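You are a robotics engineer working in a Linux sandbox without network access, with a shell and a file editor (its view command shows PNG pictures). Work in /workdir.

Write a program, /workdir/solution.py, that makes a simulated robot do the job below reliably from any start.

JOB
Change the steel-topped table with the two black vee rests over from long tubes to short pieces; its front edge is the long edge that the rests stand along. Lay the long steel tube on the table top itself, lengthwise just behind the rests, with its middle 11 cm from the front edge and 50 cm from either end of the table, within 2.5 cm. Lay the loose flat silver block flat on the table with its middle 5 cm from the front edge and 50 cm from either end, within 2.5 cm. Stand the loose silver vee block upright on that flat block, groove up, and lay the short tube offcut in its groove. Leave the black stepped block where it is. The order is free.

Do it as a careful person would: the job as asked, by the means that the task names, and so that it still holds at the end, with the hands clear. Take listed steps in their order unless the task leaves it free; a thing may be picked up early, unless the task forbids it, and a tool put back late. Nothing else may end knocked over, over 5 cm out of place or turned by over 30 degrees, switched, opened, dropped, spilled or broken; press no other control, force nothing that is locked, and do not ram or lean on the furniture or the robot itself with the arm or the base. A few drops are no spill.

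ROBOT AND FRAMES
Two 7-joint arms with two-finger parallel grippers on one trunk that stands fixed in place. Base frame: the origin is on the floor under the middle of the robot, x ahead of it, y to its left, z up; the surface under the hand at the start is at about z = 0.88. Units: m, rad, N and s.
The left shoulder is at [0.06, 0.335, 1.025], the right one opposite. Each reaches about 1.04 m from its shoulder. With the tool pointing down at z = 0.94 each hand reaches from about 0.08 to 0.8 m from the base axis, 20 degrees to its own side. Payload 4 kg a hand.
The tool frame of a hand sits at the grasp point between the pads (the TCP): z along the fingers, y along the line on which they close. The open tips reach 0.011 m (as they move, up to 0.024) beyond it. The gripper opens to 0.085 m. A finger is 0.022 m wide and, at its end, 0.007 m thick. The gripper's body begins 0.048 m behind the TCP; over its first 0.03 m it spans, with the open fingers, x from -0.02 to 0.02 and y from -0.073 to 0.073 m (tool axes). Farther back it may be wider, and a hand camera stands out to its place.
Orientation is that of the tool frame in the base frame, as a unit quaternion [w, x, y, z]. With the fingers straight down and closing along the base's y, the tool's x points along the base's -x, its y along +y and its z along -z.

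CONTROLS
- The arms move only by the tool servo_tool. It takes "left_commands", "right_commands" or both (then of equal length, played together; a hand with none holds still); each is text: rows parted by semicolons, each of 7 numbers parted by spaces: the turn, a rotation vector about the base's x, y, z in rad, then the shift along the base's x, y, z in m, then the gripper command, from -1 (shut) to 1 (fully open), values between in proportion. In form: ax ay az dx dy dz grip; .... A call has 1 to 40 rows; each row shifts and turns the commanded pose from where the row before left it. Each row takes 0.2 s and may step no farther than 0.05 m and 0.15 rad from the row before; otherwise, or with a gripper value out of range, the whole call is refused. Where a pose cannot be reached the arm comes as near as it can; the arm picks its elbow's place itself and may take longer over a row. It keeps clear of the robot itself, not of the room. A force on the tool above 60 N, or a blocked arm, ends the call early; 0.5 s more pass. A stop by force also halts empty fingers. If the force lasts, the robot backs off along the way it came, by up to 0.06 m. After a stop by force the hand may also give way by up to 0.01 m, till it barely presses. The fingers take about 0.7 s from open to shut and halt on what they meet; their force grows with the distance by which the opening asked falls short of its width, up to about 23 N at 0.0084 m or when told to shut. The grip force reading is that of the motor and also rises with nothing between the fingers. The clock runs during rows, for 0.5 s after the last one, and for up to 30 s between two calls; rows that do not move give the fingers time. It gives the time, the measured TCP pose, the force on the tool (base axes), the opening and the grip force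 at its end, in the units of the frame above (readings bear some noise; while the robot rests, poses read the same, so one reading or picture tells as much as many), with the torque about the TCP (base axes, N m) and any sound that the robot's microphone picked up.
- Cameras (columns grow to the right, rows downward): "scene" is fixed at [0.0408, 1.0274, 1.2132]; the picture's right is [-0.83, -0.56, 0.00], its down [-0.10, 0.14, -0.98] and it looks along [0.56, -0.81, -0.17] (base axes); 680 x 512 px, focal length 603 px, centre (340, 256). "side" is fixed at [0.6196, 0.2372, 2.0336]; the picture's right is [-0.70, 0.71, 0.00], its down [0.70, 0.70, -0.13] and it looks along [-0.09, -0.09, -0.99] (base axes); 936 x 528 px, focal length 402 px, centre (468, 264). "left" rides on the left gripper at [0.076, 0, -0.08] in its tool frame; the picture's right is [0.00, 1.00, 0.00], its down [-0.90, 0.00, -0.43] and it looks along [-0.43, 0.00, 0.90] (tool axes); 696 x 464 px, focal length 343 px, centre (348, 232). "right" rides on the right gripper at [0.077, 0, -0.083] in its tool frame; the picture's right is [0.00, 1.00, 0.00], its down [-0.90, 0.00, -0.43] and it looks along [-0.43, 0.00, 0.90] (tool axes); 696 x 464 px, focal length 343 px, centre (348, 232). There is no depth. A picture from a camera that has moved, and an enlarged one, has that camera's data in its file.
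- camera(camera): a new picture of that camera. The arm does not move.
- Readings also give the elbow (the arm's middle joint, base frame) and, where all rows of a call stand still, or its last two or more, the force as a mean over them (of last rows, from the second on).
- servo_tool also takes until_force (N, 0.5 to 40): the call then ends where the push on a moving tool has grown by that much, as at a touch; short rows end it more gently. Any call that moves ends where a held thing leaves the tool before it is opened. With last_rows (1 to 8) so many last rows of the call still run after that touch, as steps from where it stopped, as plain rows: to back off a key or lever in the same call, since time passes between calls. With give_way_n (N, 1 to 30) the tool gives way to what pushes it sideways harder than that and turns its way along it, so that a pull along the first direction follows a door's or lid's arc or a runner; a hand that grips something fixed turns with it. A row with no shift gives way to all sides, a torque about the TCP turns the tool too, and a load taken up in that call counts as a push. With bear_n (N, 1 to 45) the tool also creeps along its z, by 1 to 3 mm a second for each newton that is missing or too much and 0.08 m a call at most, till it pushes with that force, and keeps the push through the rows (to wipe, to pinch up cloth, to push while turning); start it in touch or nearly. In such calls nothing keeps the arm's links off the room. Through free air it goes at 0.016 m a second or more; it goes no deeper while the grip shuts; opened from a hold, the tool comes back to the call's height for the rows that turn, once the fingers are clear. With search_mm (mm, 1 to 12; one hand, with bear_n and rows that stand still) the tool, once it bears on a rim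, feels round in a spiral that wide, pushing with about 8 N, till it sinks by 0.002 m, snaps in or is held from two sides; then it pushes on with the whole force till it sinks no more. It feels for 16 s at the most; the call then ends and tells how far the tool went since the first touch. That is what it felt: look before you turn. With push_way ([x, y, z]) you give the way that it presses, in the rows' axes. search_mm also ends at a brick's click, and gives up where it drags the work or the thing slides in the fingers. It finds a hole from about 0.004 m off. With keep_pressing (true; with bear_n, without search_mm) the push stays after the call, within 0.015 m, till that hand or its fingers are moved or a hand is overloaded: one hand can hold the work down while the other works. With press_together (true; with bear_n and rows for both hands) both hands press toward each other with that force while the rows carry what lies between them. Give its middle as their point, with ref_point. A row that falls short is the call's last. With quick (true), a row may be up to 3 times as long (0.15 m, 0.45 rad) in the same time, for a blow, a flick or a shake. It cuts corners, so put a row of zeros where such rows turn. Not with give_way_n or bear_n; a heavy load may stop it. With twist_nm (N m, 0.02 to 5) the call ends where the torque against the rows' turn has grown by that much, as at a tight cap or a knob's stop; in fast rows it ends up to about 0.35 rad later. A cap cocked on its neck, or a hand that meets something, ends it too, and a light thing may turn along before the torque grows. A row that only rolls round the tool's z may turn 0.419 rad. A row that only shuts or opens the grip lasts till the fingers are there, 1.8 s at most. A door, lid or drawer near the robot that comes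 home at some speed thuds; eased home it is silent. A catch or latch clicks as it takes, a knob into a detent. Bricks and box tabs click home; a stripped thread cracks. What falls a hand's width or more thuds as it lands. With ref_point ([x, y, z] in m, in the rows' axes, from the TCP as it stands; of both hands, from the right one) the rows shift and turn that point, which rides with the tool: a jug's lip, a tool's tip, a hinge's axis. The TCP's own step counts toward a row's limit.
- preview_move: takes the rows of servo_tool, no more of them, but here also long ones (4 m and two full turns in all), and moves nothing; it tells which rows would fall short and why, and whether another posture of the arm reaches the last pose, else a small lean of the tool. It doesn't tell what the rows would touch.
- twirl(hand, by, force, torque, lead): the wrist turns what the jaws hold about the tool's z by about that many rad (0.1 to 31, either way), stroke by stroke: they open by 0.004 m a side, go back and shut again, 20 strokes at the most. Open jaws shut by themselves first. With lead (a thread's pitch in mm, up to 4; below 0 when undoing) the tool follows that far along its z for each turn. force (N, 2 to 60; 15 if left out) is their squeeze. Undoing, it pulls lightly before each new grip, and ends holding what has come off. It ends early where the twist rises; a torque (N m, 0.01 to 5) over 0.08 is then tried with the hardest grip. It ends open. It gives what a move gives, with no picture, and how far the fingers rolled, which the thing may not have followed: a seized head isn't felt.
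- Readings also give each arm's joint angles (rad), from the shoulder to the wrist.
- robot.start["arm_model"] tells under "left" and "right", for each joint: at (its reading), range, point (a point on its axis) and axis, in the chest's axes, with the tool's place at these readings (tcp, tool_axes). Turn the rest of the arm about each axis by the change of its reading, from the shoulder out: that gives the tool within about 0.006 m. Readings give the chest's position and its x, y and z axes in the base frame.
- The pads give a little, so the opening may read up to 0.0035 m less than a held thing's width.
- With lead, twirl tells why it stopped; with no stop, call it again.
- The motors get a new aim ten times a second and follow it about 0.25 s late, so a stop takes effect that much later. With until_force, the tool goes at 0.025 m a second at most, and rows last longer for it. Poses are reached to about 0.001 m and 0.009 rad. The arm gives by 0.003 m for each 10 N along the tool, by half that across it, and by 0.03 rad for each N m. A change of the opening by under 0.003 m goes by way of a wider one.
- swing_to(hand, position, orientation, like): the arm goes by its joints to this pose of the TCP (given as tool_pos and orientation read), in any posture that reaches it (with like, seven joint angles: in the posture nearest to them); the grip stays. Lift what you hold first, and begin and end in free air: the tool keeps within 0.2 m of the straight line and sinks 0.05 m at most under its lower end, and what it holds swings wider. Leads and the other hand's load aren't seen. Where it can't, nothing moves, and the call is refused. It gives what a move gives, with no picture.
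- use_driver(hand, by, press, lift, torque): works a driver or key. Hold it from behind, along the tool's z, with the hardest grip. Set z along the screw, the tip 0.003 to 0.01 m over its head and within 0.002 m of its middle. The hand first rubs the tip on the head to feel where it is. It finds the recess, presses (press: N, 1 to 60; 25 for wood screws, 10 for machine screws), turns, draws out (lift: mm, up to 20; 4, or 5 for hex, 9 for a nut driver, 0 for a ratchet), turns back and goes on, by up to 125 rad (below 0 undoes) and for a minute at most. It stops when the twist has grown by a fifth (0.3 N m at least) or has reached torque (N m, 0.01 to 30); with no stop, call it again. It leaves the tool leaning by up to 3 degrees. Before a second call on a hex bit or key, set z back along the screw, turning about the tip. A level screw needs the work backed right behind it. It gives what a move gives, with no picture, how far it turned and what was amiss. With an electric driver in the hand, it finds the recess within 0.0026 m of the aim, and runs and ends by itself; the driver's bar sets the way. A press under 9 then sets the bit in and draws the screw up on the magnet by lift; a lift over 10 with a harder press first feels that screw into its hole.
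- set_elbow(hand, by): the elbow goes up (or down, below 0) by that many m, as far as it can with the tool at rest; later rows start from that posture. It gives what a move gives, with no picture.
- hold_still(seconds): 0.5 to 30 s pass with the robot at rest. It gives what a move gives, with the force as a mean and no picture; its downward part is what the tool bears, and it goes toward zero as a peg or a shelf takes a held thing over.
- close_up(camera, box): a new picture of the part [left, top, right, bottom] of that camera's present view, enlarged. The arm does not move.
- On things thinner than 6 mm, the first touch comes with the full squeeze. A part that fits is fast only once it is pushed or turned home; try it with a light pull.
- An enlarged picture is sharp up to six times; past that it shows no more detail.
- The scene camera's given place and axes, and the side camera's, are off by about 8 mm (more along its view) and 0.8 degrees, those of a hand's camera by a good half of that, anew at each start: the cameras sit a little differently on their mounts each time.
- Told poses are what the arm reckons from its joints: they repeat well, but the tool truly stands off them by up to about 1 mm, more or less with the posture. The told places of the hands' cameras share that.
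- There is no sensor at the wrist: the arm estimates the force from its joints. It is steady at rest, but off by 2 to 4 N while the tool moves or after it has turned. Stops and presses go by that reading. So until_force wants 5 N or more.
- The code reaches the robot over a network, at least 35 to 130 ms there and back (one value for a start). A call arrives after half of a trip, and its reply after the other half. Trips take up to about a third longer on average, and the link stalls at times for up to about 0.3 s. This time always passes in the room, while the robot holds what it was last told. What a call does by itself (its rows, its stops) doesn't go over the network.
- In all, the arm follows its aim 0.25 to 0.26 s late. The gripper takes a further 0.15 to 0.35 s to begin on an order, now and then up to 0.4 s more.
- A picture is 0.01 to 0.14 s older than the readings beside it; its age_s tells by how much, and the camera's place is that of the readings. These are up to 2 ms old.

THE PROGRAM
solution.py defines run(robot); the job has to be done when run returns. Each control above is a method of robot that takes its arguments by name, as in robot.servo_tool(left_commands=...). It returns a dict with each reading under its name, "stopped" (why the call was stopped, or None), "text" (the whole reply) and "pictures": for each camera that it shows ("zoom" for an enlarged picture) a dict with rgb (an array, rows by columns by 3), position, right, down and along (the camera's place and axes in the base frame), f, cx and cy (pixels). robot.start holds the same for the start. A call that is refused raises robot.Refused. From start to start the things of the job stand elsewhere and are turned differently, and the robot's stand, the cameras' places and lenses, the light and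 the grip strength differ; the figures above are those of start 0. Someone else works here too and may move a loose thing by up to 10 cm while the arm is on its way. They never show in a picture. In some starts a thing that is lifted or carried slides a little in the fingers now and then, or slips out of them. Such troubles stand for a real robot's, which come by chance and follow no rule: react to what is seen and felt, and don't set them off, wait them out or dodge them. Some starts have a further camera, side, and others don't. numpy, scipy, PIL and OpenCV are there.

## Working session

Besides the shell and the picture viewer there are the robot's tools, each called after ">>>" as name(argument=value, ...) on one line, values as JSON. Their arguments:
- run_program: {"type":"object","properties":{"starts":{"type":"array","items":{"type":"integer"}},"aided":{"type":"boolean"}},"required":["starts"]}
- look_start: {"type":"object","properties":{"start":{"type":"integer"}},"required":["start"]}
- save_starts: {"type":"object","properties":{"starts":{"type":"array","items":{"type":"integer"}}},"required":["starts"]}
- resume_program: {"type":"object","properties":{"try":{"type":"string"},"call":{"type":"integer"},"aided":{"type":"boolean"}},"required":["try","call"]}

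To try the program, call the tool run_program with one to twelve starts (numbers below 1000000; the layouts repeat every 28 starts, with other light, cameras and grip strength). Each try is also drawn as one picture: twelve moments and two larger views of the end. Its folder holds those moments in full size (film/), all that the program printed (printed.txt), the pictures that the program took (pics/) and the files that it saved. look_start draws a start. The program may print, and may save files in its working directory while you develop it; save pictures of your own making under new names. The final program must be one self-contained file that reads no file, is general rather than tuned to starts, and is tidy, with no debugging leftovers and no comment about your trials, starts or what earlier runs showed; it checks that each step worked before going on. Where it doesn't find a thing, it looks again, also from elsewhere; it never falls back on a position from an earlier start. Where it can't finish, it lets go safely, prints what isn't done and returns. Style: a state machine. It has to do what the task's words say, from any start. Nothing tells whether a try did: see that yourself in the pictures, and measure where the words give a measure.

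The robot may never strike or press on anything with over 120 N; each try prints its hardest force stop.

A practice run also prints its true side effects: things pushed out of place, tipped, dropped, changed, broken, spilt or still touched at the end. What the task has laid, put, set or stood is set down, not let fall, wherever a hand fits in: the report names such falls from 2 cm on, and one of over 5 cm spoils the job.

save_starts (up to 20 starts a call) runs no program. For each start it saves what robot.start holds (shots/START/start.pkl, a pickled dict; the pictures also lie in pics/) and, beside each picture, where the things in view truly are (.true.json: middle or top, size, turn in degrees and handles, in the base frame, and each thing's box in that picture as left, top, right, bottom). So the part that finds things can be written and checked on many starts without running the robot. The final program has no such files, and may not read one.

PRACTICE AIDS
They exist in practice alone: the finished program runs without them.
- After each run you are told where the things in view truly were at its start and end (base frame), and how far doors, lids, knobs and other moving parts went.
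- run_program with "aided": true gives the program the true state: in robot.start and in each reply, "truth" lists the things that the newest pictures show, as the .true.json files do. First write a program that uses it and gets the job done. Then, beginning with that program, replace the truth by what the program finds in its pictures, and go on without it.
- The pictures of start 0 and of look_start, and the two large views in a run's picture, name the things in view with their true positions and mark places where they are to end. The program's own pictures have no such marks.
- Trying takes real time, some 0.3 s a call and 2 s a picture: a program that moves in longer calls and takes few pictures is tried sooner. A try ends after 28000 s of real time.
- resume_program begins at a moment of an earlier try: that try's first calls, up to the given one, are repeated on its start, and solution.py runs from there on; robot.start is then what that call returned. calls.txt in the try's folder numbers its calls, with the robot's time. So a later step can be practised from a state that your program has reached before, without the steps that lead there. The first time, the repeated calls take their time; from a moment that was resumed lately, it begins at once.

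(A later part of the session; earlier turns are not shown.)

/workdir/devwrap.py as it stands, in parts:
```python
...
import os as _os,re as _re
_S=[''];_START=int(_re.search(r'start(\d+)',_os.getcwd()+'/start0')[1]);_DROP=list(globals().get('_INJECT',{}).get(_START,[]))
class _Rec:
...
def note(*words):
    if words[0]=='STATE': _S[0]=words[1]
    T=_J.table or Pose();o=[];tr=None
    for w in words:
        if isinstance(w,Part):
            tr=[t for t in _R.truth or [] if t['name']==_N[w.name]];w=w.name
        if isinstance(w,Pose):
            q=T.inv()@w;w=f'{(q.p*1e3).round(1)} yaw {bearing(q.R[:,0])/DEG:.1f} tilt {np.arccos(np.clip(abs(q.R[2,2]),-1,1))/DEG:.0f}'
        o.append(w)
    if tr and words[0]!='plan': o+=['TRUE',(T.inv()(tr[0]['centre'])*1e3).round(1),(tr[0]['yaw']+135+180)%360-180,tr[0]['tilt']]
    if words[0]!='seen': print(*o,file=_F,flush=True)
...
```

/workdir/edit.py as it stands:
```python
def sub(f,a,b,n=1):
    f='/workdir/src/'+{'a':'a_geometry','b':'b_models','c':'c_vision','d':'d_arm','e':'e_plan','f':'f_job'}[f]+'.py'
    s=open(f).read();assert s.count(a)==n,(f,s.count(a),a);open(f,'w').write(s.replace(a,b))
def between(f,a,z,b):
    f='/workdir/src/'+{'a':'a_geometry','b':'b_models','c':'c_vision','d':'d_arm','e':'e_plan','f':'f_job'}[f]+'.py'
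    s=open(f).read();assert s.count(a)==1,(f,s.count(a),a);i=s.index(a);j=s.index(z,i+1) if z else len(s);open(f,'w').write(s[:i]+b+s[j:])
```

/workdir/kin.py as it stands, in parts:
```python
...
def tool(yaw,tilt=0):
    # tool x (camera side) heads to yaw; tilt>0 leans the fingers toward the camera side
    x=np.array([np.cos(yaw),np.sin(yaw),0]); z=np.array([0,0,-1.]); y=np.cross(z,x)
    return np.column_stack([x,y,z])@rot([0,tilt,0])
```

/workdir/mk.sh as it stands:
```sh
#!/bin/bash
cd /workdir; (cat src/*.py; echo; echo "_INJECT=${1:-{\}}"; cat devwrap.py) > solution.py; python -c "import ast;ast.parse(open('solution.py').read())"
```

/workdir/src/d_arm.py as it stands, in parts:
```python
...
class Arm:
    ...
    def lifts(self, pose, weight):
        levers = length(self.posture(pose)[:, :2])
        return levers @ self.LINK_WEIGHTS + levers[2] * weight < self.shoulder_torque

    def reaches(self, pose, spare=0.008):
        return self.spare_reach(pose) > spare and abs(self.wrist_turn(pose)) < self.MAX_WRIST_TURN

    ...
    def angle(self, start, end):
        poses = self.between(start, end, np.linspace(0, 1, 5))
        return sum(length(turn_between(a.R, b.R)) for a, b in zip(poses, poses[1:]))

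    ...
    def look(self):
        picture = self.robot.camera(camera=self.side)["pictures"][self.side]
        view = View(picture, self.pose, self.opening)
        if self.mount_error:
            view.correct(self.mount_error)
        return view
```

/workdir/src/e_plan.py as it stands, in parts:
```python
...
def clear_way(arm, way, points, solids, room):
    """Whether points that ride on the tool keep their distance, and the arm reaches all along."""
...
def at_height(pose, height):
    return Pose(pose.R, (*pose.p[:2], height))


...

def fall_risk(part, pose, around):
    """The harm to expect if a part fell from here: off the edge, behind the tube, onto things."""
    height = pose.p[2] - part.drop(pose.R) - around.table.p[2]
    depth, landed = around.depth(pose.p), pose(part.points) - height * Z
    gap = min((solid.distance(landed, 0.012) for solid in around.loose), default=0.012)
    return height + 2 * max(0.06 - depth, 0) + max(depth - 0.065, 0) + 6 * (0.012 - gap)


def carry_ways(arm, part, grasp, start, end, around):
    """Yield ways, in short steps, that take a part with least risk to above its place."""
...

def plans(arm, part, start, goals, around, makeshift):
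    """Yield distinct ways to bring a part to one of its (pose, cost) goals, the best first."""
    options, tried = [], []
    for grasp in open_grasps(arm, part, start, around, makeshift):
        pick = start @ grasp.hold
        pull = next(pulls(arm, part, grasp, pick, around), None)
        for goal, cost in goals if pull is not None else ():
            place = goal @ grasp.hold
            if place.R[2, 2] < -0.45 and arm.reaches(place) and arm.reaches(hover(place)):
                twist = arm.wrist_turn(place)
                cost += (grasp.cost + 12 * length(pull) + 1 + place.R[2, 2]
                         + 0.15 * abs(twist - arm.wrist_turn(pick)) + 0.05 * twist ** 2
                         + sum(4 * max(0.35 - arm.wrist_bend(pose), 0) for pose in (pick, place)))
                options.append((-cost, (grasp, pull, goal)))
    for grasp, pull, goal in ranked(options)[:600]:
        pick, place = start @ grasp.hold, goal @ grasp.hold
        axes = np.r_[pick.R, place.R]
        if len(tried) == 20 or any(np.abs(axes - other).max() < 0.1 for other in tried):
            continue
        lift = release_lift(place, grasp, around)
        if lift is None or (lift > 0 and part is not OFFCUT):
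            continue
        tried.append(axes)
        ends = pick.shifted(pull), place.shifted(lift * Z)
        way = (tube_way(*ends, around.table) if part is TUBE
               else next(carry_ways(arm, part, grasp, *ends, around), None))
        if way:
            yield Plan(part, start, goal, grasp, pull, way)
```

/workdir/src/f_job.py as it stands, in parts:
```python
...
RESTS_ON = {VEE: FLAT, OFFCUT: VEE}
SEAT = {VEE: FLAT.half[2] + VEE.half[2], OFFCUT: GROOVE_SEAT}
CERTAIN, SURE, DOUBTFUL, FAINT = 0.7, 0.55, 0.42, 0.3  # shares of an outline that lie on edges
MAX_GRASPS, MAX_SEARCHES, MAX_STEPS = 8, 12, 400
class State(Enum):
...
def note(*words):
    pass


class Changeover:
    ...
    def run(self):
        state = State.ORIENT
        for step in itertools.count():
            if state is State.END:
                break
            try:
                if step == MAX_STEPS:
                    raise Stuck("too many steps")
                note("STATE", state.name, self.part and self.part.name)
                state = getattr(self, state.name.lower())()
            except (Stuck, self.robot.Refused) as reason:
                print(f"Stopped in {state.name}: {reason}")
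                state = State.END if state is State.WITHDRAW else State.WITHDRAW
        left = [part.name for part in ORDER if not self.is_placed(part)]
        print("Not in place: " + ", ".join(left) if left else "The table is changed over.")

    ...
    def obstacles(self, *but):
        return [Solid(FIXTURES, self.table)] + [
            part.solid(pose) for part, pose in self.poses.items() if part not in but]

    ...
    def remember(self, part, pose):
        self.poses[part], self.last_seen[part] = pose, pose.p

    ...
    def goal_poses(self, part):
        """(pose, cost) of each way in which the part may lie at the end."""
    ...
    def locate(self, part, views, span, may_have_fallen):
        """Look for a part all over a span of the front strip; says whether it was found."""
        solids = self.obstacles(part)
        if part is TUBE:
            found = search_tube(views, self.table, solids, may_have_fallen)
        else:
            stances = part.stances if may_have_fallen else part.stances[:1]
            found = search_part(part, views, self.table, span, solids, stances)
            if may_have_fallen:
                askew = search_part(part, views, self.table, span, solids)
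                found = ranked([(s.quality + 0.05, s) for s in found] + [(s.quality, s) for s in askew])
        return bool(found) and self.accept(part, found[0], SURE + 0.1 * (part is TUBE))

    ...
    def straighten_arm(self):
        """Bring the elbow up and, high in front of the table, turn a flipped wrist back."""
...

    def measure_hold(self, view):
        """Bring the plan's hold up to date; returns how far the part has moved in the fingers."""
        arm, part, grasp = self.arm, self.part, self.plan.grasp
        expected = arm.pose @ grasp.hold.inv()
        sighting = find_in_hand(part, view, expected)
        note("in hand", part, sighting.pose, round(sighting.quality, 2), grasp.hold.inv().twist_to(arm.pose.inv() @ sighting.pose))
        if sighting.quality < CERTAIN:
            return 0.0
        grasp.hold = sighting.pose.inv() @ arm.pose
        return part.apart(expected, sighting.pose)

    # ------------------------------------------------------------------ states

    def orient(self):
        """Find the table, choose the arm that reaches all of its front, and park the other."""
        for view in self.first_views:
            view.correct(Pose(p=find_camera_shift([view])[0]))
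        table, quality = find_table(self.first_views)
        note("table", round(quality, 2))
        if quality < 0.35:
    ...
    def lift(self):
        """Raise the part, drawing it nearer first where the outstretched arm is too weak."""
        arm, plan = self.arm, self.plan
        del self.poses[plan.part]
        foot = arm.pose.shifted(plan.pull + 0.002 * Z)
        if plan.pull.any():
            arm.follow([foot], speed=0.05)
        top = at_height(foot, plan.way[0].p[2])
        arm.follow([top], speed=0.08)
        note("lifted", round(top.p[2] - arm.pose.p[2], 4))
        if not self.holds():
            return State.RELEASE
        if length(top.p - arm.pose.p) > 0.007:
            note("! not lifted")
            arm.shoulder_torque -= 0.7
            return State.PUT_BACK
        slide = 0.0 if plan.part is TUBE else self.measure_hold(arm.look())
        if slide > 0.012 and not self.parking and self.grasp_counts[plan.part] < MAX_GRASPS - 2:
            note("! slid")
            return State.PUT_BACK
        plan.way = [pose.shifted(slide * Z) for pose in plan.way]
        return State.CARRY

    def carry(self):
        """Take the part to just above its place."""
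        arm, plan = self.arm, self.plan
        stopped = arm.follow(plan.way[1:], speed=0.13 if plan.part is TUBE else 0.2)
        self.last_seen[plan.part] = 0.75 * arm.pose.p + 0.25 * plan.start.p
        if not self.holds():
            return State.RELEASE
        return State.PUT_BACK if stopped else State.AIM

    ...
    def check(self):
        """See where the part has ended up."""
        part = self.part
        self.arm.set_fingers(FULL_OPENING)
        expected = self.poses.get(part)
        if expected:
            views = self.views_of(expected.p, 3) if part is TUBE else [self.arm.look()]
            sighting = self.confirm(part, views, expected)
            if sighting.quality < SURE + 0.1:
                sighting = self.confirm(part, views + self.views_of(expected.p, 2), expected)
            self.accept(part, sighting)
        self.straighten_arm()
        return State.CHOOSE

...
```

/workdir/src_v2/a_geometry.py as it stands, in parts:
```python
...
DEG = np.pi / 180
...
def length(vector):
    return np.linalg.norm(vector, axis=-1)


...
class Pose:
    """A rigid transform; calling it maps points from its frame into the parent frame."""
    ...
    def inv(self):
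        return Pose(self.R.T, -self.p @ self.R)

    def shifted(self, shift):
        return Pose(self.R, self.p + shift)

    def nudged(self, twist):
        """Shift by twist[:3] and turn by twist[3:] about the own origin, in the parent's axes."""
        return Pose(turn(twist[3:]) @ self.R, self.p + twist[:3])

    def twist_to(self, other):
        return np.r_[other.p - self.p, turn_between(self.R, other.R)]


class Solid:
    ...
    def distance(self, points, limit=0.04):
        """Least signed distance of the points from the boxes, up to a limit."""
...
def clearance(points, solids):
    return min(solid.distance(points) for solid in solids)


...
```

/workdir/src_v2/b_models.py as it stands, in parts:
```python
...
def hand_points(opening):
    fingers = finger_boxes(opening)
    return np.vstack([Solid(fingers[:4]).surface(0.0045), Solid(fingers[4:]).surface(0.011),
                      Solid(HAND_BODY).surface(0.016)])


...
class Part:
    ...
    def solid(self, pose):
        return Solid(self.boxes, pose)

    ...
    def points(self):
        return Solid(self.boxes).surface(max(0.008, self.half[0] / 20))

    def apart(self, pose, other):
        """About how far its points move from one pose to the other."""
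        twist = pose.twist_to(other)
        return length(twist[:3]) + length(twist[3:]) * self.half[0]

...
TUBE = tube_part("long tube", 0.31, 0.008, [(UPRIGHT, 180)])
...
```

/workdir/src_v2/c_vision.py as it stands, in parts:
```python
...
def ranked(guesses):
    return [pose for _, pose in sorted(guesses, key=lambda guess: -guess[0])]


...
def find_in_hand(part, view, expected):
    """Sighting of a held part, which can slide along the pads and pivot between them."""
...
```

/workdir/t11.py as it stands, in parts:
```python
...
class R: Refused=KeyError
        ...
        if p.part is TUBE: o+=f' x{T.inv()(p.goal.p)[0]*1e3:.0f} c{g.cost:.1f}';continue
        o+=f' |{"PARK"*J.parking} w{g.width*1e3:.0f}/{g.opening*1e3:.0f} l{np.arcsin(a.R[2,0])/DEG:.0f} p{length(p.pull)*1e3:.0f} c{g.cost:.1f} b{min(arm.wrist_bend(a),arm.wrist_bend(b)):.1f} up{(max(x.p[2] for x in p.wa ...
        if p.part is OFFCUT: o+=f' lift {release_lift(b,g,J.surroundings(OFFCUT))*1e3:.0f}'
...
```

View /tmp/v.png

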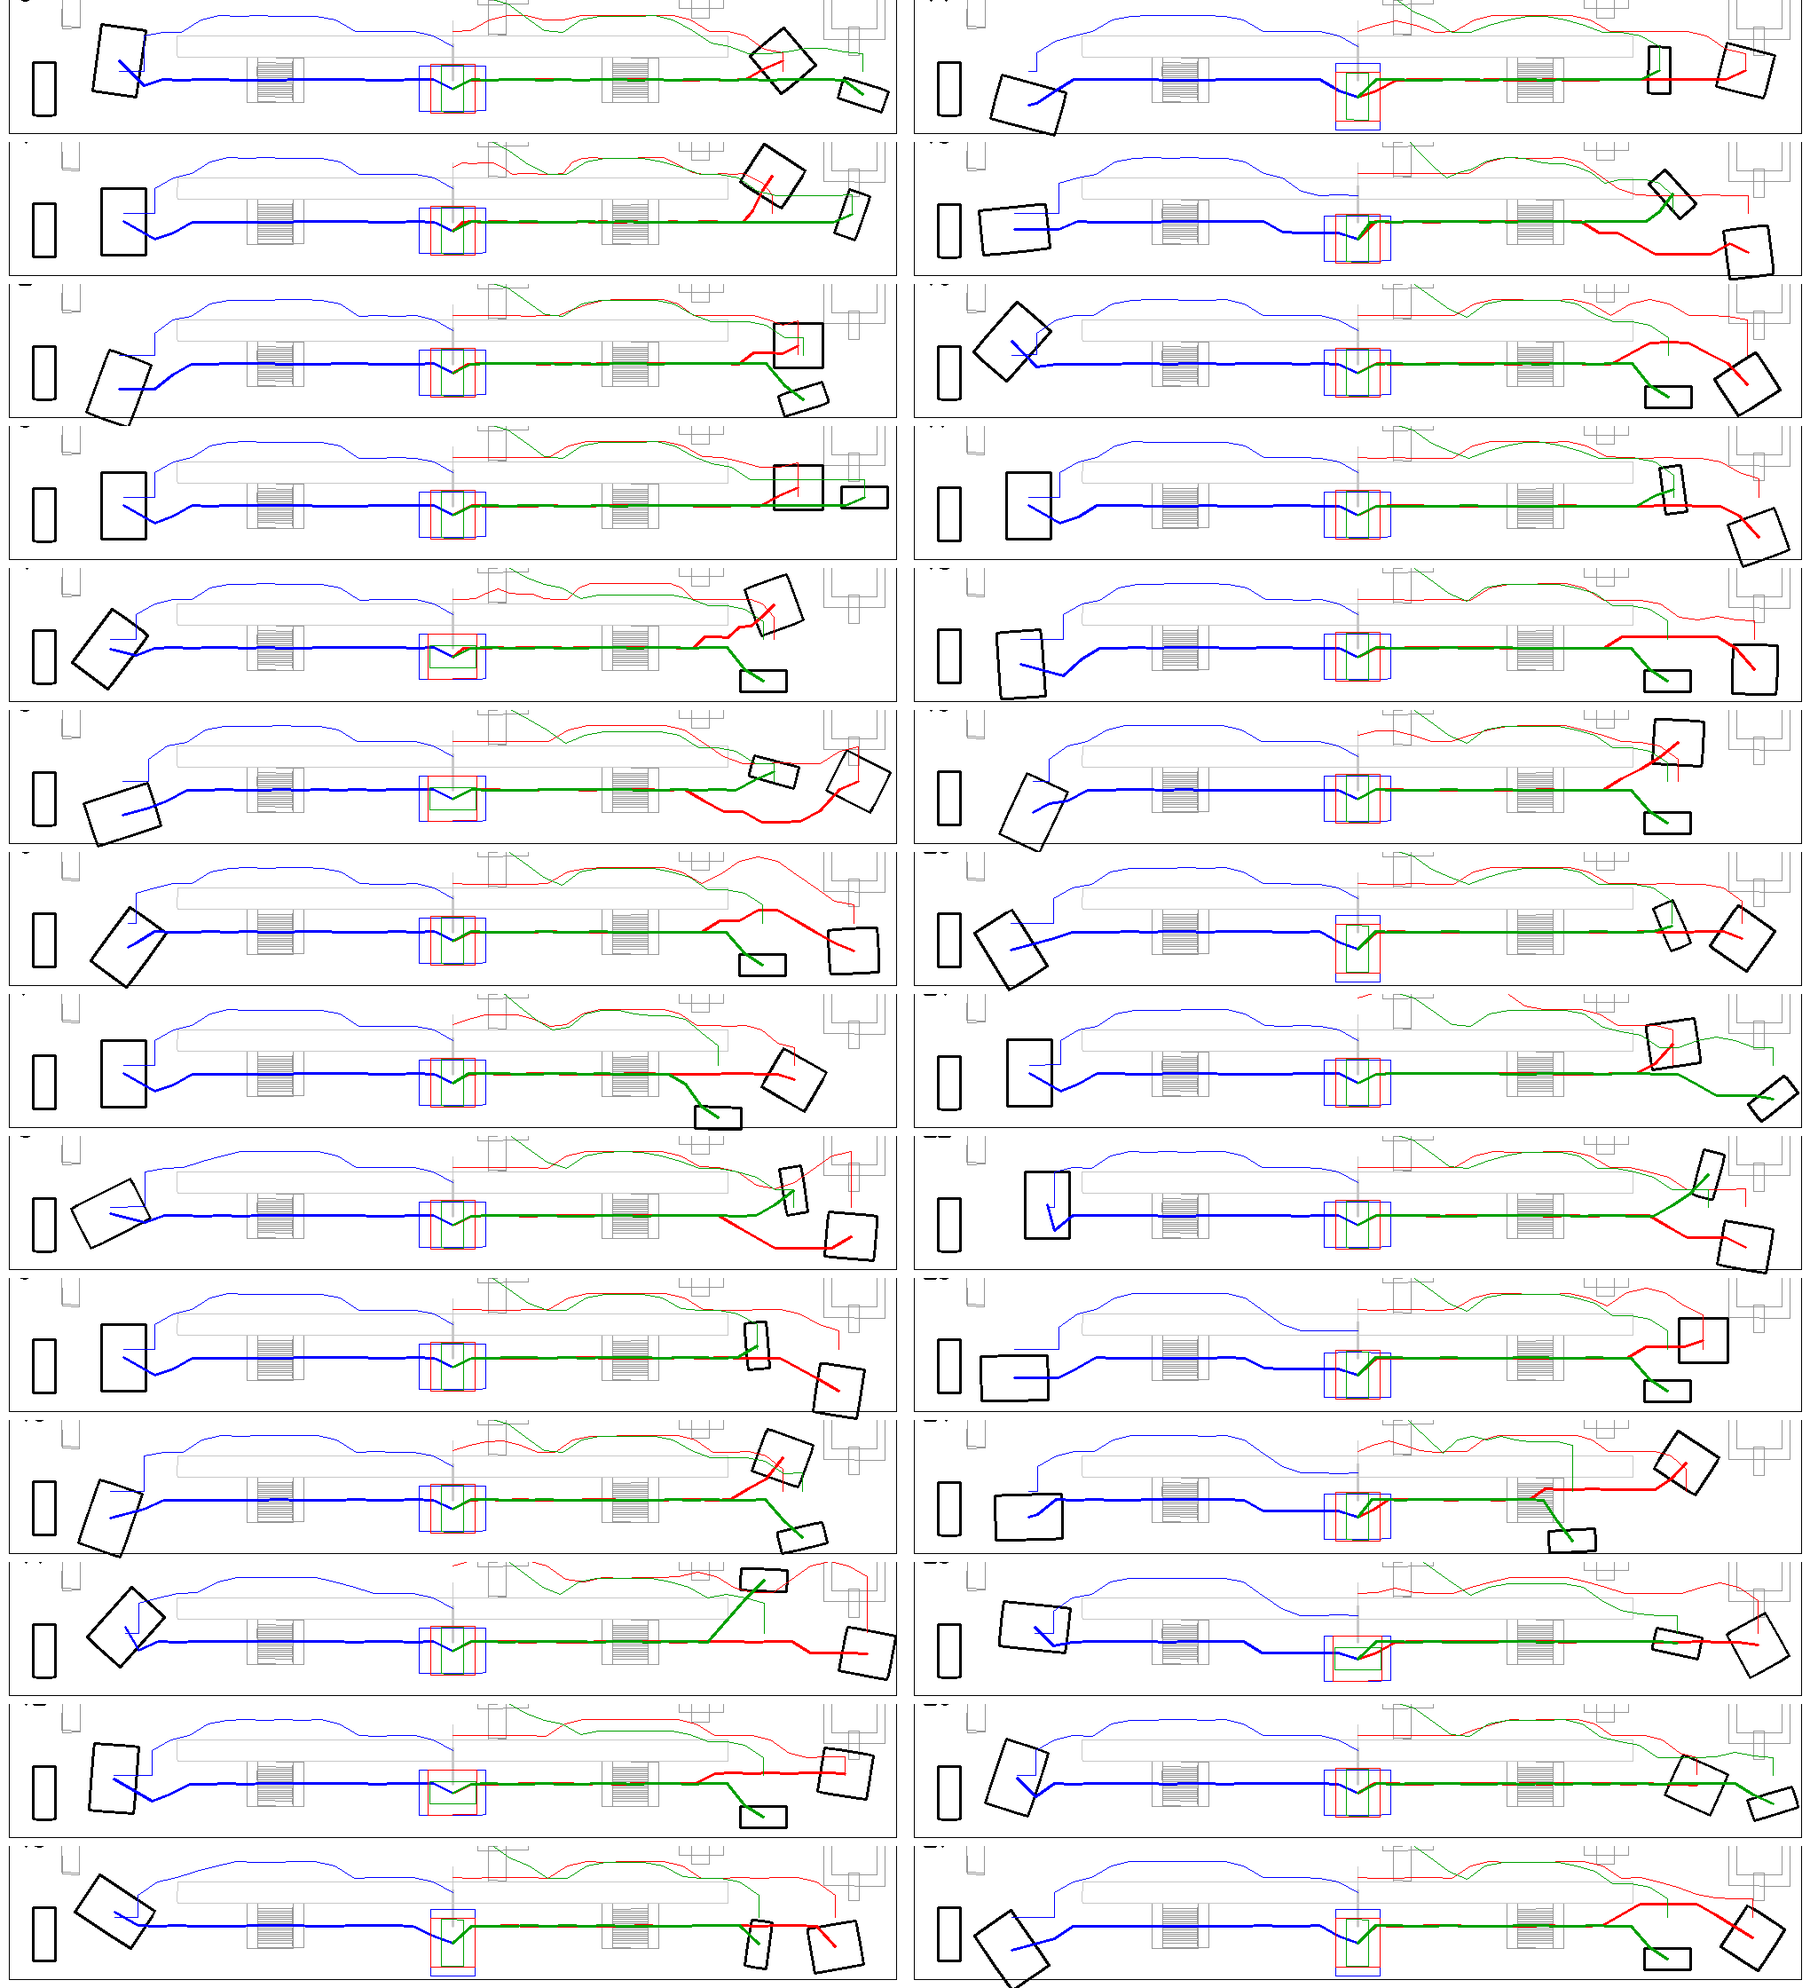

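```bash
cd /workdir && export OMP_NUM_THREADS=1 && python - <<'E'
from edit import *
between('e','def fall_risk(','def plans(','''class Carry:
    """Finds the way, in short steps, on which a held part is safest from start to above end."""

    STEP, MAX_SWERVE, SLIDE_ROOM = 0.022, 0.025, 0.014

    def __init__(self, arm, part, grasp, start, end, around):
        self.arm, self.part, self.start, self.end, self.around = arm, part, start, end, around
        self.held = grasp.hold.inv()
        self.hand, self.load = hand_points(grasp.width), self.held(part.points)
        slid = [self.load - self.SLIDE_ROOM * pose.R[2] for pose in (start, end)]
        self.points = np.vstack([self.hand, self.load, *slid])

    def best_way(self):
        ways = [self.smoothed(way) for turning in ((0.05, 0.95), (0.4, 1), (0.15, 0.6))
                for _, way in self.search(turning)]
        ways = ranked((-np.mean(list(map(self.risk, way))), way) for way in ways)
        return next((way for way in ways
                     if clear_way(self.arm, way, self.points, self.around.solids, 0.0005)), None)

    def depth(self, tool):
        return self.around.depth(tool(self.held.p))

    def height(self, tool):
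        return tool(self.load)[:, 2].min() - self.around.table.p[2]

    def risk(self, tool):
        """Of brushing something, and of a fall: far, off the edge, behind the tube, onto things."""
        height, depth = self.height(tool), self.depth(tool)
        landed = tool(self.load) - height * Z
        gap = min([0.012] + [solid.distance(landed) for solid in self.around.loose])
        room = min(clearance(tool(self.hand) + up * Z, self.around.obstacles) for up in (0.01, 0.035))
        return (height + 4 * max(height - 0.065, 0) + 80 * max(0.06 - depth, 0) ** 2
                + max(depth - 0.065, 0) + 6 * (0.012 - gap) + 8 * max(0.015 - room, 0))

    def lowest(self, tool):
        """The pose at the least height at which the hand and the part are free, or None."""
        near_end = min(length((tool.p - end.p)[:2]) for end in (self.start, self.end)) < 0.03
        floor = tool.p[2] - (0 if tool in (self.start, self.end) else self.height(tool))
        for height in floor + np.arange(0.02, 0.14, 0.006):
            pose = at_height(tool, height)
            if clearance(pose(self.points), self.around.solids) > (0.001 if near_end else 0.005):
                able = self.arm.lifts(pose, self.part.weight - 0.2) and self.arm.reaches(pose, 0.004)
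                return pose if able else None
        return None

    def extended(self, ways, stations):
        """Yield the cheapest (cost, way) to each station that is one step on from the ways."""
        for station in stations:
            swerves = [abs(self.depth(station) - self.depth(way[-1])) for _, way in ways]
            options = [(cost + 80 * swerve ** 2, way) for (cost, way), swerve in zip(ways, swerves)
                       if swerve < self.MAX_SWERVE]
            pose = self.lowest(station) if options else None
            if pose:
                cost, way = min(options, key=lambda option: option[0])
                yield cost + self.risk(pose), way + [pose]

    def search(self, turning):
        """The cheapest way, if any, with the hand turning between these two shares of it."""
        start, end, behind = self.start, self.end, self.around.table.R[:, 1]
        lanes = np.arange(0.024, max(self.depth(start), 0.09), 0.012)
        steps = max(length(end.p - start.p) / self.STEP,
                    self.arm.angle(start, end) / 0.115 / np.ptp(turning))
        shares = np.linspace(0, 1, int(steps) + 2)[1:-1]
        turned = self.arm.between(start, end, np.interp(shares, turning, (0, 1)))
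        ways = list(self.extended([(0, [start])], [start]))
        for share, pose in zip(shares, turned):
            pose = Pose(pose.R, start.p + share * (end.p - start.p))
            stations = [pose.shifted((lane - self.depth(pose)) * behind) for lane in lanes]
            ways = list(self.extended(ways, stations))
        return [(cost, way[1:]) for cost, way in self.extended(ways, [end])]

    @staticmethod
    def smoothed(way):
        """The way with ramps before and after its high points."""
        index, needed = np.arange(len(way)), np.array([pose.p[2] for pose in way])
        ramps = needed - 0.015 * np.maximum(np.abs(index - index[:, None]) - 0.7, 0)
        return list(map(at_height, way, ramps.max(1)))


''')
sub('e','next(carry_ways(arm, part, grasp, *ends, around), None))','Carry(arm, part, grasp, *ends, around).best_way())')
E
python - <<'E'
s=open('/workdir/t11.py').read()
s=s.replace(""" {time.time()-t:.0f}s'""",""" n{len(p.way)} r{min(clearance(x(hand_points(g.width)),J.obstacles(p.part)[:1]) for x in p.way[2:-2] or p.way)*1e3:.0f} v{min(T.inv()(x(g.hold.inv().p))[1] for x in p.way[2:])*1e3:.0f} {time.time()-t:.0f}s'""")
open('/workdir/t11.py','w').write(s)
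E
python t11.py $(seq 0 13) > /tmp/a.txt & python t11.py $(seq 14 27) > /tmp/b.txt; wait; cat /tmp/a.txt /tmp/b.txt
```

```text
0 x0 c1.3 | w75/85 l30 p40 c2.3 b0.3 up62 n29 r19 v48 2s | w55/77 l30 p0 c1.2 b0.4 up62 n19 r7 v48 4s | w52/74 l22 p0 c0.6 b0.4 up87 n39 r5 v48 3s lift 0
1 x0 c1.3 | w75/85 l30 p40 c1.7 b0.4 up62 n32 r21 v48 3s | w55/69 l15 p0 c1.6 b0.6 up62 n43 r4 v48 8s | w25/47 l30 p0 c1.8 b0.1 up87 n22 r22 v48 2s lift 11
2 x0 c1.3 | w75/85 l22 p40 c1.6 b0.5 up62 n25 r23 v48 2s | w50/64 l15 p0 c1.0 b0.8 up62 n32 r16 v48 5s | w52/74 l0 p0 c0.5 b0.8 up92 n26 r7 v48 2s lift 3
3 x0 c1.3 | w75/85 l30 p40 c1.7 b0.3 up62 n32 r21 v48 4s | w50/72 l15 p0 c0.7 b0.7 up62 n32 r18 v48 5s | w52/74 l30 p0 c0.9 b0.3 up88 n33 r14 v36 2s lift 0
4 x0 c1.3 | w75/85 l30 p30 c1.7 b0.3 up62 n18 r25 v48 2s | w50/58 l0 p0 c2.5 b0.9 up62 n18 r8 v50 5s | w52/74 l0 p0 c0.5 b0.8 up86 n32 r5 v48 3s lift 3
5 x0 c1.3 | w75/85 l30 p30 c1.7 b0.3 up62 n17 r23 v48 3s | w50/58 l30 p0 c3.6 b0.4 up62 n23 r8 v24 4s | w52/66 l0 p0 c0.7 b0.9 up92 n37 r7 v48 3s lift 3
6 x0 c1.3 | w75/85 l30 p10 c1.7 b0.4 up62 n20 r22 v48 2s | w50/72 l30 p0 c0.8 b0.5 up62 n31 r10 v48 5s | w52/74 l0 p0 c0.5 b0.8 up86 n32 r7 v48 3s lift 3
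7 x0 c1.3 | w75/85 l30 p40 c1.7 b0.4 up62 n32 r21 v48 3s | w50/72 l0 p0 c0.5 b0.8 up62 n22 r7 v50 6s | w52/74 l0 p0 c0.5 b0.8 up86 n33 r7 v36 3s lift 3
8 x0 c1.3 | w75/85 l30 p40 c1.7 b0.3 up62 n17 r22 v48 2s | w50/72 l30 p0 c0.8 b0.4 up62 n30 r7 v24 4s | w52/66 l-15 p0 c0.8 b0.8 up86 n19 r13 v48 2s lift 1
9 x0 c1.3 | w75/85 l30 p40 c1.7 b0.4 up62 n32 r21 v48 3s | w50/72 l15 p0 c0.5 b0.5 up62 n21 r16 v48 4s | w52/74 l0 p0 c0.5 b0.8 up86 n17 r18 v36 2s lift 3
10 x0 c1.3 | w75/85 l30 p40 c1.7 b0.4 up62 n25 r20 v48 2s | w55/69 l7 p0 c1.6 b0.7 up62 n39 r5 v36 6s | w52/74 l0 p0 c0.5 b0.8 up92 n27 r5 v48 2s lift 3
11 x0 c1.3 | w75/85 l30 p30 c1.7 b0.3 up62 n18 r24 v48 2s | w50/64 l-15 p0 c1.0 b0.9 up86 n27 r7 v36 6s | w52/74 l23 p0 c0.8 b0.5 up93 n34 r5 v48 4s lift 0
12 x0 c1.3 | w75/85 l30 p50 c1.7 b0.3 up62 n31 r19 v48 3s | w55/77 l37 p0 c1.4 b-0.0 up62 n22 r25 v48 4s | w52/74 l0 p0 c0.5 b0.8 up80 n18 r7 v48 2s lift 3
13 x0 c1.3 | w50/72 l30 p30 c0.8 b0.4 up62 n21 r26 v41 2s | w50/72 l15 p0 c0.5 b0.7 up62 n28 r15 v41 4s | w52/74 l0 p0 c0.5 b0.8 up86 n17 r11 v41 2s lift 3
14 x0 c1.3 | w50/72 l30 p10 c0.8 b0.4 up62 n27 r26 v41 2s | w55/77 l37 p0 c1.4 b-0.0 up62 n28 r8 v36 5s | w52/74 l0 p0 c0.5 b0.9 up86 n17 r16 v36 2s lift 3
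15 x0 c1.3 | w50/72 l37 p50 c1.0 b0.5 up62 n17 r10 v36 2s | w50/72 l15 p0 c0.7 b0.6 up62 n22 r16 v24 4s | w52/66 l23 p0 c0.9 b0.6 up93 n49 r5 v41 4s lift 0
16 x0 c1.3 | w75/85 l30 p40 c1.7 b0.3 up62 n18 r24 v48 2s | w50/72 l7 p0 c0.5 b0.8 up62 n21 r6 v50 4s | w52/74 l0 p0 c0.5 b0.8 up86 n32 r5 v48 3s lift 3
17 x0 c1.3 | w75/85 l38 p40 c1.9 b0.2 up62 n32 r22 v48 3s | w50/72 l15 p0 c0.5 b0.7 up62 n22 r16 v48 4s | w52/74 l0 p0 c0.5 b0.8 up86 n18 r11 v48 2s lift 3
18 x0 c1.3 | w75/85 l30 p50 c1.7 b0.4 up62 n33 r18 v48 3s | w50/72 l22 p0 c0.6 b0.4 up62 n22 r14 v48 4s | w52/74 l0 p0 c0.5 b0.8 up86 n32 r7 v48 3s lift 3
19 x0 c1.3 | w75/85 l30 p20 c1.7 b0.4 up62 n23 r24 v48 2s | w55/63 l15 p0 c2.3 b0.6 up62 n25 r7 v48 7s | w52/74 l0 p0 c0.5 b0.8 up86 n32 r7 v48 3s lift 3
20 x0 c1.3 | w50/72 l30 p50 c0.8 b0.4 up62 n17 r23 v41 2s | w50/72 l22 p0 c1.3 b0.4 up62 n21 r28 v41 4s | w52/74 l0 p0 c0.5 b0.8 up86 n18 r17 v36 2s lift 3
21 x0 c1.3 | w75/85 l30 p40 c1.7 b0.3 up62 n32 r21 v48 3s | w50/58 l-15 p0 c1.5 b0.8 up86 n26 r6 v36 6s | w52/74 l-7 p0 c0.5 b0.8 up86 n23 r7 v36 2s lift 1
22 x0 c1.3 | w75/85 l30 p30 c1.7 b0.3 up62 n32 r20 v48 4s | w50/72 l30 p0 c0.8 b0.4 up62 n35 r20 v36 5s | w25/47 l30 p0 c5.0 b0.2 up87 n20 r20 v48 2s lift 11
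23 x0 c1.3 | w50/72 l30 p50 c0.8 b0.5 up62 n17 r21 v36 2s | w50/64 l15 p0 c0.9 b0.7 up68 n32 r9 v41 5s | w52/74 l0 p0 c0.5 b0.8 up86 n32 r7 v41 3s lift 3
24 x0 c1.3 | w50/72 l38 p10 c1.0 b0.5 up62 n18 r10 v36 2s | w55/77 l30 p0 c1.2 b0.3 up62 n43 r6 v36 7s | w52/74 l0 p0 c0.5 b0.8 up92 n31 r5 v41 3s lift 3
25 x0 c1.3 | w50/72 l30 p30 c0.8 b0.6 up62 n17 r25 v41 2s | w50/72 l30 p0 c0.8 b0.4 up62 n22 r12 v41 4s | w52/74 l7 p0 c0.5 b0.7 up92 n36 r6 v41 3s lift 1
26 x0 c1.3 | w75/85 l30 p30 c1.8 b0.3 up62 n26 r21 v48 2s | w50/72 l15 p0 c0.6 b0.7 up62 n40 r13 v48 5s | w52/74 l22 p0 c0.6 b0.5 up87 n28 r6 v48 2s lift 0
27 x0 c1.3 | w50/72 l30 p50 c0.8 b0.4 up62 n17 r24 v41 2s | w50/72 l22 p0 c0.8 b0.4 up62 n22 r7 v41 4s | w52/74 l0 p0 c0.5 b0.8 up86 n32 r7 v41 3s lift 3
```

```bash
cd /workdir && export OMP_NUM_THREADS=1 && python - <<'E'
from edit import *
sub('e','ways = ranked((-np.mean(list(map(self.risk, way))), way) for way in ways)','ways = ranked((-sum(map(self.risk, way)) / len(way) ** 0.5, way) for way in ways)')
sub('e','''        self.points = np.vstack([self.hand, self.load, *slid])
''','''        tips = self.hand[self.hand[:, 2] > 0.005] + 0.007 * Z
        self.points = np.vstack([self.hand, tips, self.load, *slid])
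''')
between('f','    def measure_hold(','    # ------------------------------------------------------------------ states','''    def measure_hold(self, view):
        """Update the plan's hold; returns how far the part has slid, or None if it is not seen."""
        arm, part, grasp = self.arm, self.part, self.plan.grasp
        expected = arm.pose @ grasp.hold.inv()
        sighting = find_in_hand(part, view, expected)
        note("in hand", part, sighting.pose, round(sighting.quality, 2), grasp.hold.inv().twist_to(arm.pose.inv() @ sighting.pose))
        if sighting.quality < CERTAIN:
            return None
        grasp.hold = sighting.pose.inv() @ arm.pose
        return part.apart(expected, sighting.pose)

''')
between('f','''        slide = 0.0 if plan.part is TUBE else''','''    def carry(self)''','''        slide = 0.0 if plan.part is TUBE else self.measure_hold(arm.look())
        grasps_so_far = self.grasp_counts[plan.part]
        if slide is None:
            return State.PUT_BACK if grasps_so_far == 1 else State.CARRY
        if slide > 0.012 and not self.parking and grasps_so_far < MAX_GRASPS - 2:
            note("! slid")
            return State.PUT_BACK
        plan.way = [pose.shifted(slide * Z) for pose in plan.way]
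        return State.CARRY

''')
sub('f','CERTAIN, SURE, DOUBTFUL, FAINT = 0.7,','CERTAIN, SURE, DOUBTFUL, FAINT = 0.65,')
sub('f','SURE + 0.1 * (part is TUBE))','CERTAIN if part is TUBE else SURE)')
sub('f','sighting.quality < SURE + 0.1:','sighting.quality < CERTAIN:')
sub('f','''            except (Stuck, self.robot.Refused) as reason:
                print(f"Stopped in {state.name}: {reason}")
''','''            except Exception as reason:  # whatever it is, the hand must let go and get clear
                note("! stopped", __import__("traceback").format_exc())
                print(f"Stopped in {state.name}: {reason}")
''')
E
python t11.py $(seq 0 13) > /tmp/a.txt & python t11.py $(seq 14 27) > /tmp/b.txt; wait; cat /tmp/a.txt /tmp/b.txt | sed -E 's/w[0-9]+\/[0-9]+ l-?[0-9]+ p[0-9]+ c[0-9.]+ b-?[0-9.]+//g; s/x0 c1.3//'
```

```text
0  |  up62 n17 r28 v48 2s |  up62 n19 r7 v48 4s |  up87 n23 r6 v48 3s lift 0
1  |  up62 n17 r26 v48 3s |  up62 n22 r5 v48 9s |  up87 n22 r22 v48 2s lift 11
2  |  up62 n17 r26 v48 2s |  up62 n19 r17 v48 5s |  up86 n20 r7 v48 2s lift 3
3  |  up62 n17 r26 v48 3s |  up62 n19 r16 v48 5s |  up88 n23 r13 v48 2s lift 0
4  |  up62 n18 r25 v48 2s |  up62 n18 r8 v50 5s |  up86 n18 r7 v48 3s lift 3
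5  |  up62 n17 r24 v48 3s |  up62 n23 r8 v24 4s |  up86 n19 r7 v48 3s lift 3
6  |  up62 n18 r25 v48 2s |  up62 n22 r13 v50 5s |  up86 n18 r7 v48 3s lift 3
7  |  up62 n17 r26 v48 3s |  up62 n22 r7 v50 6s |  up86 n17 r13 v48 3s lift 3
8  |  up62 n17 r22 v48 2s |  up62 n30 r7 v24 5s |  up86 n19 r13 v48 2s lift 1
9  |  up62 n17 r26 v48 3s |  up62 n21 r16 v48 4s |  up86 n17 r10 v48 2s lift 3
10  |  up62 n17 r24 v48 2s |  up62 n20 r5 v48 6s |  up86 n20 r7 v48 3s lift 3
11  |  up62 n17 r22 v48 2s |  up86 n27 r7 v36 6s |  up87 n18 r13 v48 4s lift 0
12  |  up62 n17 r26 v48 3s |  up62 n22 r25 v48 4s |  up80 n18 r7 v48 2s lift 3
13  |  up62 n17 r26 v41 2s |  up62 n21 r14 v41 5s |  up86 n17 r11 v41 2s lift 3
14  |  up62 n18 r26 v41 2s |  up62 n21 r18 v36 5s |  up86 n17 r16 v36 2s lift 3
15  |  up62 n17 r13 v36 2s |  up62 n22 r16 v24 4s |  up93 n25 r14 v41 4s lift 0
16  |  up62 n18 r24 v48 2s |  up62 n21 r6 v50 4s |  up86 n18 r7 v48 3s lift 3
17  |  up62 n17 r26 v48 3s |  up62 n22 r16 v48 4s |  up86 n18 r11 v48 2s lift 3
18  |  up62 n17 r25 v48 3s |  up62 n22 r14 v48 4s |  up86 n18 r7 v48 3s lift 3
19  |  up62 n17 r23 v48 2s |  up62 n18 r7 v50 6s |  up86 n18 r7 v48 3s lift 3
20  |  up62 n17 r23 v41 2s |  up62 n21 r28 v41 4s |  up86 n18 r17 v36 2s lift 3
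21  |  up62 n17 r26 v48 3s |  up86 n26 r6 v36 6s |  up86 n23 r7 v36 2s lift 1
22  |  up62 n17 r26 v48 4s |  up62 n21 r18 v36 5s |  up87 n20 r20 v48 2s lift 11
23  |  up62 n17 r25 v36 2s |  up62 n19 r10 v41 5s |  up86 n18 r7 v41 3s lift 3
24  |  up62 n18 r13 v36 2s |  up62 n22 r9 v36 8s |  up92 n16 r12 v36 3s lift 3
25  |  up62 n17 r26 v41 2s |  up62 n22 r12 v41 4s |  up86 n19 r6 v41 3s lift 1
26  |  up62 n18 r27 v48 2s |  up62 n21 r14 v48 6s |  up87 n23 r8 v48 2s lift 0
27  |  up62 n17 r24 v41 2s |  up62 n22 r7 v41 4s |  up86 n18 r7 v41 3s lift 3
```

```bash
cd /workdir && python - <<'E'
s=open('devwrap.py').read()
s=s.replace("""_DROP=list(globals().get('_INJECT',{}).get(_START,[]))""","""_ALL=globals().get('_INJECT',{}).get(_START,[]);_DROP=[x for x in _ALL if len(x)==2];_FAKE=[x for x in _ALL if len(x)==3]
def _mv(p,dx,dy,yaw=0):
    _J.remember(p,_J.poses[p].nudged(np.r_[_J.table.R@(dx,dy,0),0,0,yaw*DEG]))
    if p is RESTS_ON.get(_J.part): _J.goals=_J.goal_poses(_J.part)
def _flip():
    _J.arm.reading=dict(_J.arm.reading,**{'left_joint angles':[0,0,0,0,3,0,0]});_J.straighten_arm()""")
s=s.replace("""    if words[0]=='STATE': _S[0]=words[1]
""","""    if words[0]=='STATE':
        _S[0]=words[1]
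        if _FAKE and _FAKE[0][0]==words[1] and _FAKE[0][1] in str(words[2]):
            c=_FAKE.pop(0)[2];note('! fake',c);exec(c)
""")
open('devwrap.py','w').write(s)
E
./mk.sh "{31:[('long tube',0.4)],32:[('APPROACH','flat','_mv(FLAT,.07,-.01,30)'),('APPROACH','vee','_mv(FLAT,-.08,0,0)')],33:[('GRIP','vee','_J.plan.start=_J.plan.start.shifted(_J.plan.start.R@_J.plan.grasp.hold.R[:,0]*(.017,.017,0))'),('APPROACH','offcut','_mv(VEE,-.08,0,0)')],34:[('ORIENT','None','_J.look_around()'),('REVIEW','flat','_flip()'),('REVIEW','offcut','_mv(OFFCUT,.07,.05,50)')],35:[('long tube',0.7),('APPROACH','long','_mv(TUBE,-.06,0,0)')],36:[('vee block',0.2),('tube offcut',0.5)],37:[('flat block',0.45),('vee block',0.5)],38:[('AIM','vee','1/0')]}"
```

```text
(no output)
```

>>> run_program(starts=[31,32,33,34,35,36,37,38], aided=true)

```text
start 31: the program ran to its end; ended at 824 s after 366 calls; force stops 0; side effects: v block tipped; picture: runs/014_start31/film.png
truly, at the start (base frame, m): long tube middle [0.608, 0.17, 0.919], turned -135.0 degrees; transfer table top [0.615, 0.163, 0.88], turned -135.0 degrees; setup block middle [0.87, 0.432, 0.892], turned -45.0 degrees; vee block middle [0.347, -0.12, 0.902], turned -135.0 degrees; tube offcut middle [0.286, -0.165, 0.892], turned -135.0 degrees
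truly, at the end (base frame, m): long tube middle [0.635, 0.144, 0.892], turned -135.0 degrees; transfer table top [0.615, 0.163, 0.88], turned -135.0 degrees; setup block middle [0.602, 0.176, 0.892], turned -135.0 degrees; vee block middle [0.39, -0.013, 0.907], turned -92.0 degrees; tube offcut middle [0.286, -0.165, 0.892], turned -135.0 degrees
Stopped in CHOOSE: the vee block cannot be found
Not in place: vee block, tube offcut

start 32: the program ran to its end; ended at 471 s after 280 calls; force stops 0; side effects: none; picture: runs/014_start32/film.png
truly, at the start (base frame, m): long tube middle [0.608, 0.17, 0.919], turned -135.0 degrees; transfer table top [0.615, 0.163, 0.88], turned -135.0 degrees; setup block middle [0.88, 0.444, 0.892], turned 98.0 degrees; vee block middle [0.386, -0.12, 0.902], turned -25.0 degrees; tube offcut middle [0.334, -0.051, 0.892], turned -135.0 degrees
truly, at the end (base frame, m): long tube middle [0.635, 0.144, 0.892], turned -135.0 degrees; transfer table top [0.615, 0.163, 0.88], turned -135.0 degrees; setup block middle [0.601, 0.177, 0.892], turned 45.0 degrees; vee block middle [0.658, 0.233, 0.902], turned 44.0 degrees; tube offcut middle [0.334, -0.051, 0.892], turned -135.0 degrees
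Stopped in CHOOSE: the vee block cannot be found
Not in place: vee block, tube offcut

start 33: the program ran to its end; ended at 427 s after 271 calls; force stops 0; side effects: offcut on the floor; offcut was dropped, not set down; picture: runs/014_start33/film.png
truly, at the start (base frame, m): long tube middle [0.608, 0.17, 0.919], turned -135.0 degrees; transfer table top [0.615, 0.163, 0.88], turned -135.0 degrees; setup block middle [0.851, 0.453, 0.892], turned 63.0 degrees; vee block middle [0.291, -0.16, 0.902], turned -162.0 degrees; tube offcut middle [0.366, -0.1, 0.892], turned -149.0 degrees
truly, at the end (base frame, m): long tube middle [0.634, 0.143, 0.892], turned -135.0 degrees; transfer table top [0.615, 0.163, 0.88], turned -135.0 degrees; setup block middle [0.602, 0.176, 0.892], turned 45.0 degrees; vee block middle [0.603, 0.177, 0.927], turned 135.0 degrees; tube offcut middle [0.576, 0.832, 0.013], turned -125.0 degrees
Stopped in CHOOSE: the tube offcut cannot be found
Not in place: tube offcut

start 34: the program ran to its end; ended at 260 s after 161 calls; force stops 0; side effects: none; picture: runs/014_start34/film.png
truly, at the start (base frame, m): long tube middle [0.608, 0.241, 0.919], turned -135.0 degrees; transfer table top [0.615, 0.233, 0.88], turned -135.0 degrees; setup block middle [0.854, 0.511, 0.892], turned -81.0 degrees; vee block middle [0.273, -0.064, 0.902], turned 48.0 degrees; tube offcut middle [0.334, 0.02, 0.892], turned -135.0 degrees
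truly, at the end (base frame, m): long tube middle [0.635, 0.214, 0.892], turned -135.0 degrees; transfer table top [0.615, 0.233, 0.88], turned -135.0 degrees; setup block middle [0.601, 0.248, 0.892], turned -135.0 degrees; vee block middle [0.602, 0.247, 0.927], turned 135.0 degrees; tube offcut middle [0.601, 0.248, 0.949], turned -45.0 degrees
The table is changed over.

start 35: the program ran to its end; ended at 108 s after 66 calls; force stops 0; side effects: long tube was let fall 3 cm into its place; picture: runs/014_start35/film.png
truly, at the start (base frame, m): long tube middle [0.608, 0.24, 0.919], turned -135.0 degrees; transfer table top [0.615, 0.233, 0.88], turned -135.0 degrees; setup block middle [0.87, 0.502, 0.892], turned -45.0 degrees; vee block middle [0.331, -0.027, 0.902], turned -165.0 degrees; tube offcut middle [0.361, 0.064, 0.892], turned -137.0 degrees
truly, at the end (base frame, m): long tube middle [0.596, 0.176, 0.892], turned -135.0 degrees; transfer table top [0.615, 0.233, 0.88], turned -135.0 degrees; setup block middle [0.87, 0.502, 0.892], turned -45.0 degrees; vee block middle [0.331, -0.027, 0.902], turned -165.0 degrees; tube offcut middle [0.361, 0.064, 0.892], turned -137.0 degrees
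Stopped in APPROACH: the hand finds no way to move the long tube
Not in place: long tube, flat block, vee block, tube offcut

start 36: the program ran to its end; ended at 331 s after 193 calls; force stops 0; side effects: none; picture: runs/014_start36/film.png
truly, at the start (base frame, m): long tube middle [0.608, 0.17, 0.919], turned -135.0 degrees; transfer table top [0.615, 0.163, 0.88], turned -135.0 degrees; setup block middle [0.882, 0.441, 0.892], turned 72.0 degrees; vee block middle [0.274, -0.131, 0.902], turned 40.0 degrees; tube offcut middle [0.356, -0.122, 0.892], turned 144.0 degrees
truly, at the end (base frame, m): long tube middle [0.635, 0.144, 0.892], turned -135.0 degrees; transfer table top [0.615, 0.163, 0.88], turned -135.0 degrees; setup block middle [0.601, 0.177, 0.892], turned 45.0 degrees; vee block middle [0.601, 0.177, 0.927], turned 134.0 degrees; tube offcut middle [0.601, 0.177, 0.949], turned 134.0 degrees
The table is changed over.

start 37: the program ran to its end; ended at 251 s after 146 calls; force stops 0; side effects: setup block tipped; setup block on the floor; setup block was dropped, not set down; picture: runs/014_start37/film.png
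truly, at the start (base frame, m): long tube middle [0.608, 0.241, 0.919], turned -135.0 degrees; setup block middle [0.87, 0.502, 0.892], turned -45.0 degrees; vee block middle [0.274, -0.041, 0.902], turned -54.0 degrees; tube offcut middle [0.375, -0.012, 0.892], turned 140.0 degrees
truly, at the end (base frame, m): long tube middle [0.634, 0.214, 0.892], turned -135.0 degrees; transfer table top [0.615, 0.233, 0.88], turned -135.0 degrees; setup block middle [0.136, 0.252, 0.012], turned 60.0 degrees; vee block middle [0.274, -0.041, 0.902], turned -54.0 degrees; tube offcut middle [0.375, -0.012, 0.892], turned 140.0 degrees
Stopped in CHOOSE: the flat block cannot be found
Not in place: flat block, vee block, tube offcut

start 38: the program ran to its end; ended at 175 s after 100 calls; force stops 0; side effects: none; picture: runs/014_start38/film.png
truly, at the start (base frame, m): long tube middle [0.608, 0.241, 0.919], turned -135.0 degrees; transfer table top [0.615, 0.233, 0.88], turned -135.0 degrees; setup block middle [0.866, 0.528, 0.892], turned 116.0 degrees; vee block middle [0.378, -0.056, 0.902], turned -155.0 degrees; tube offcut middle [0.299, -0.008, 0.892], turned 58.0 degrees
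truly, at the end (base frame, m): long tube middle [0.635, 0.214, 0.892], turned -135.0 degrees; transfer table top [0.615, 0.233, 0.88], turned -135.0 degrees; setup block middle [0.601, 0.246, 0.892], turned 45.0 degrees; vee block middle [0.601, 0.248, 0.927], turned -46.0 degrees; tube offcut middle [0.299, -0.008, 0.892], turned 58.0 degrees
Stopped in AIM: division by zero
Not in place: vee block, tube offcut
```

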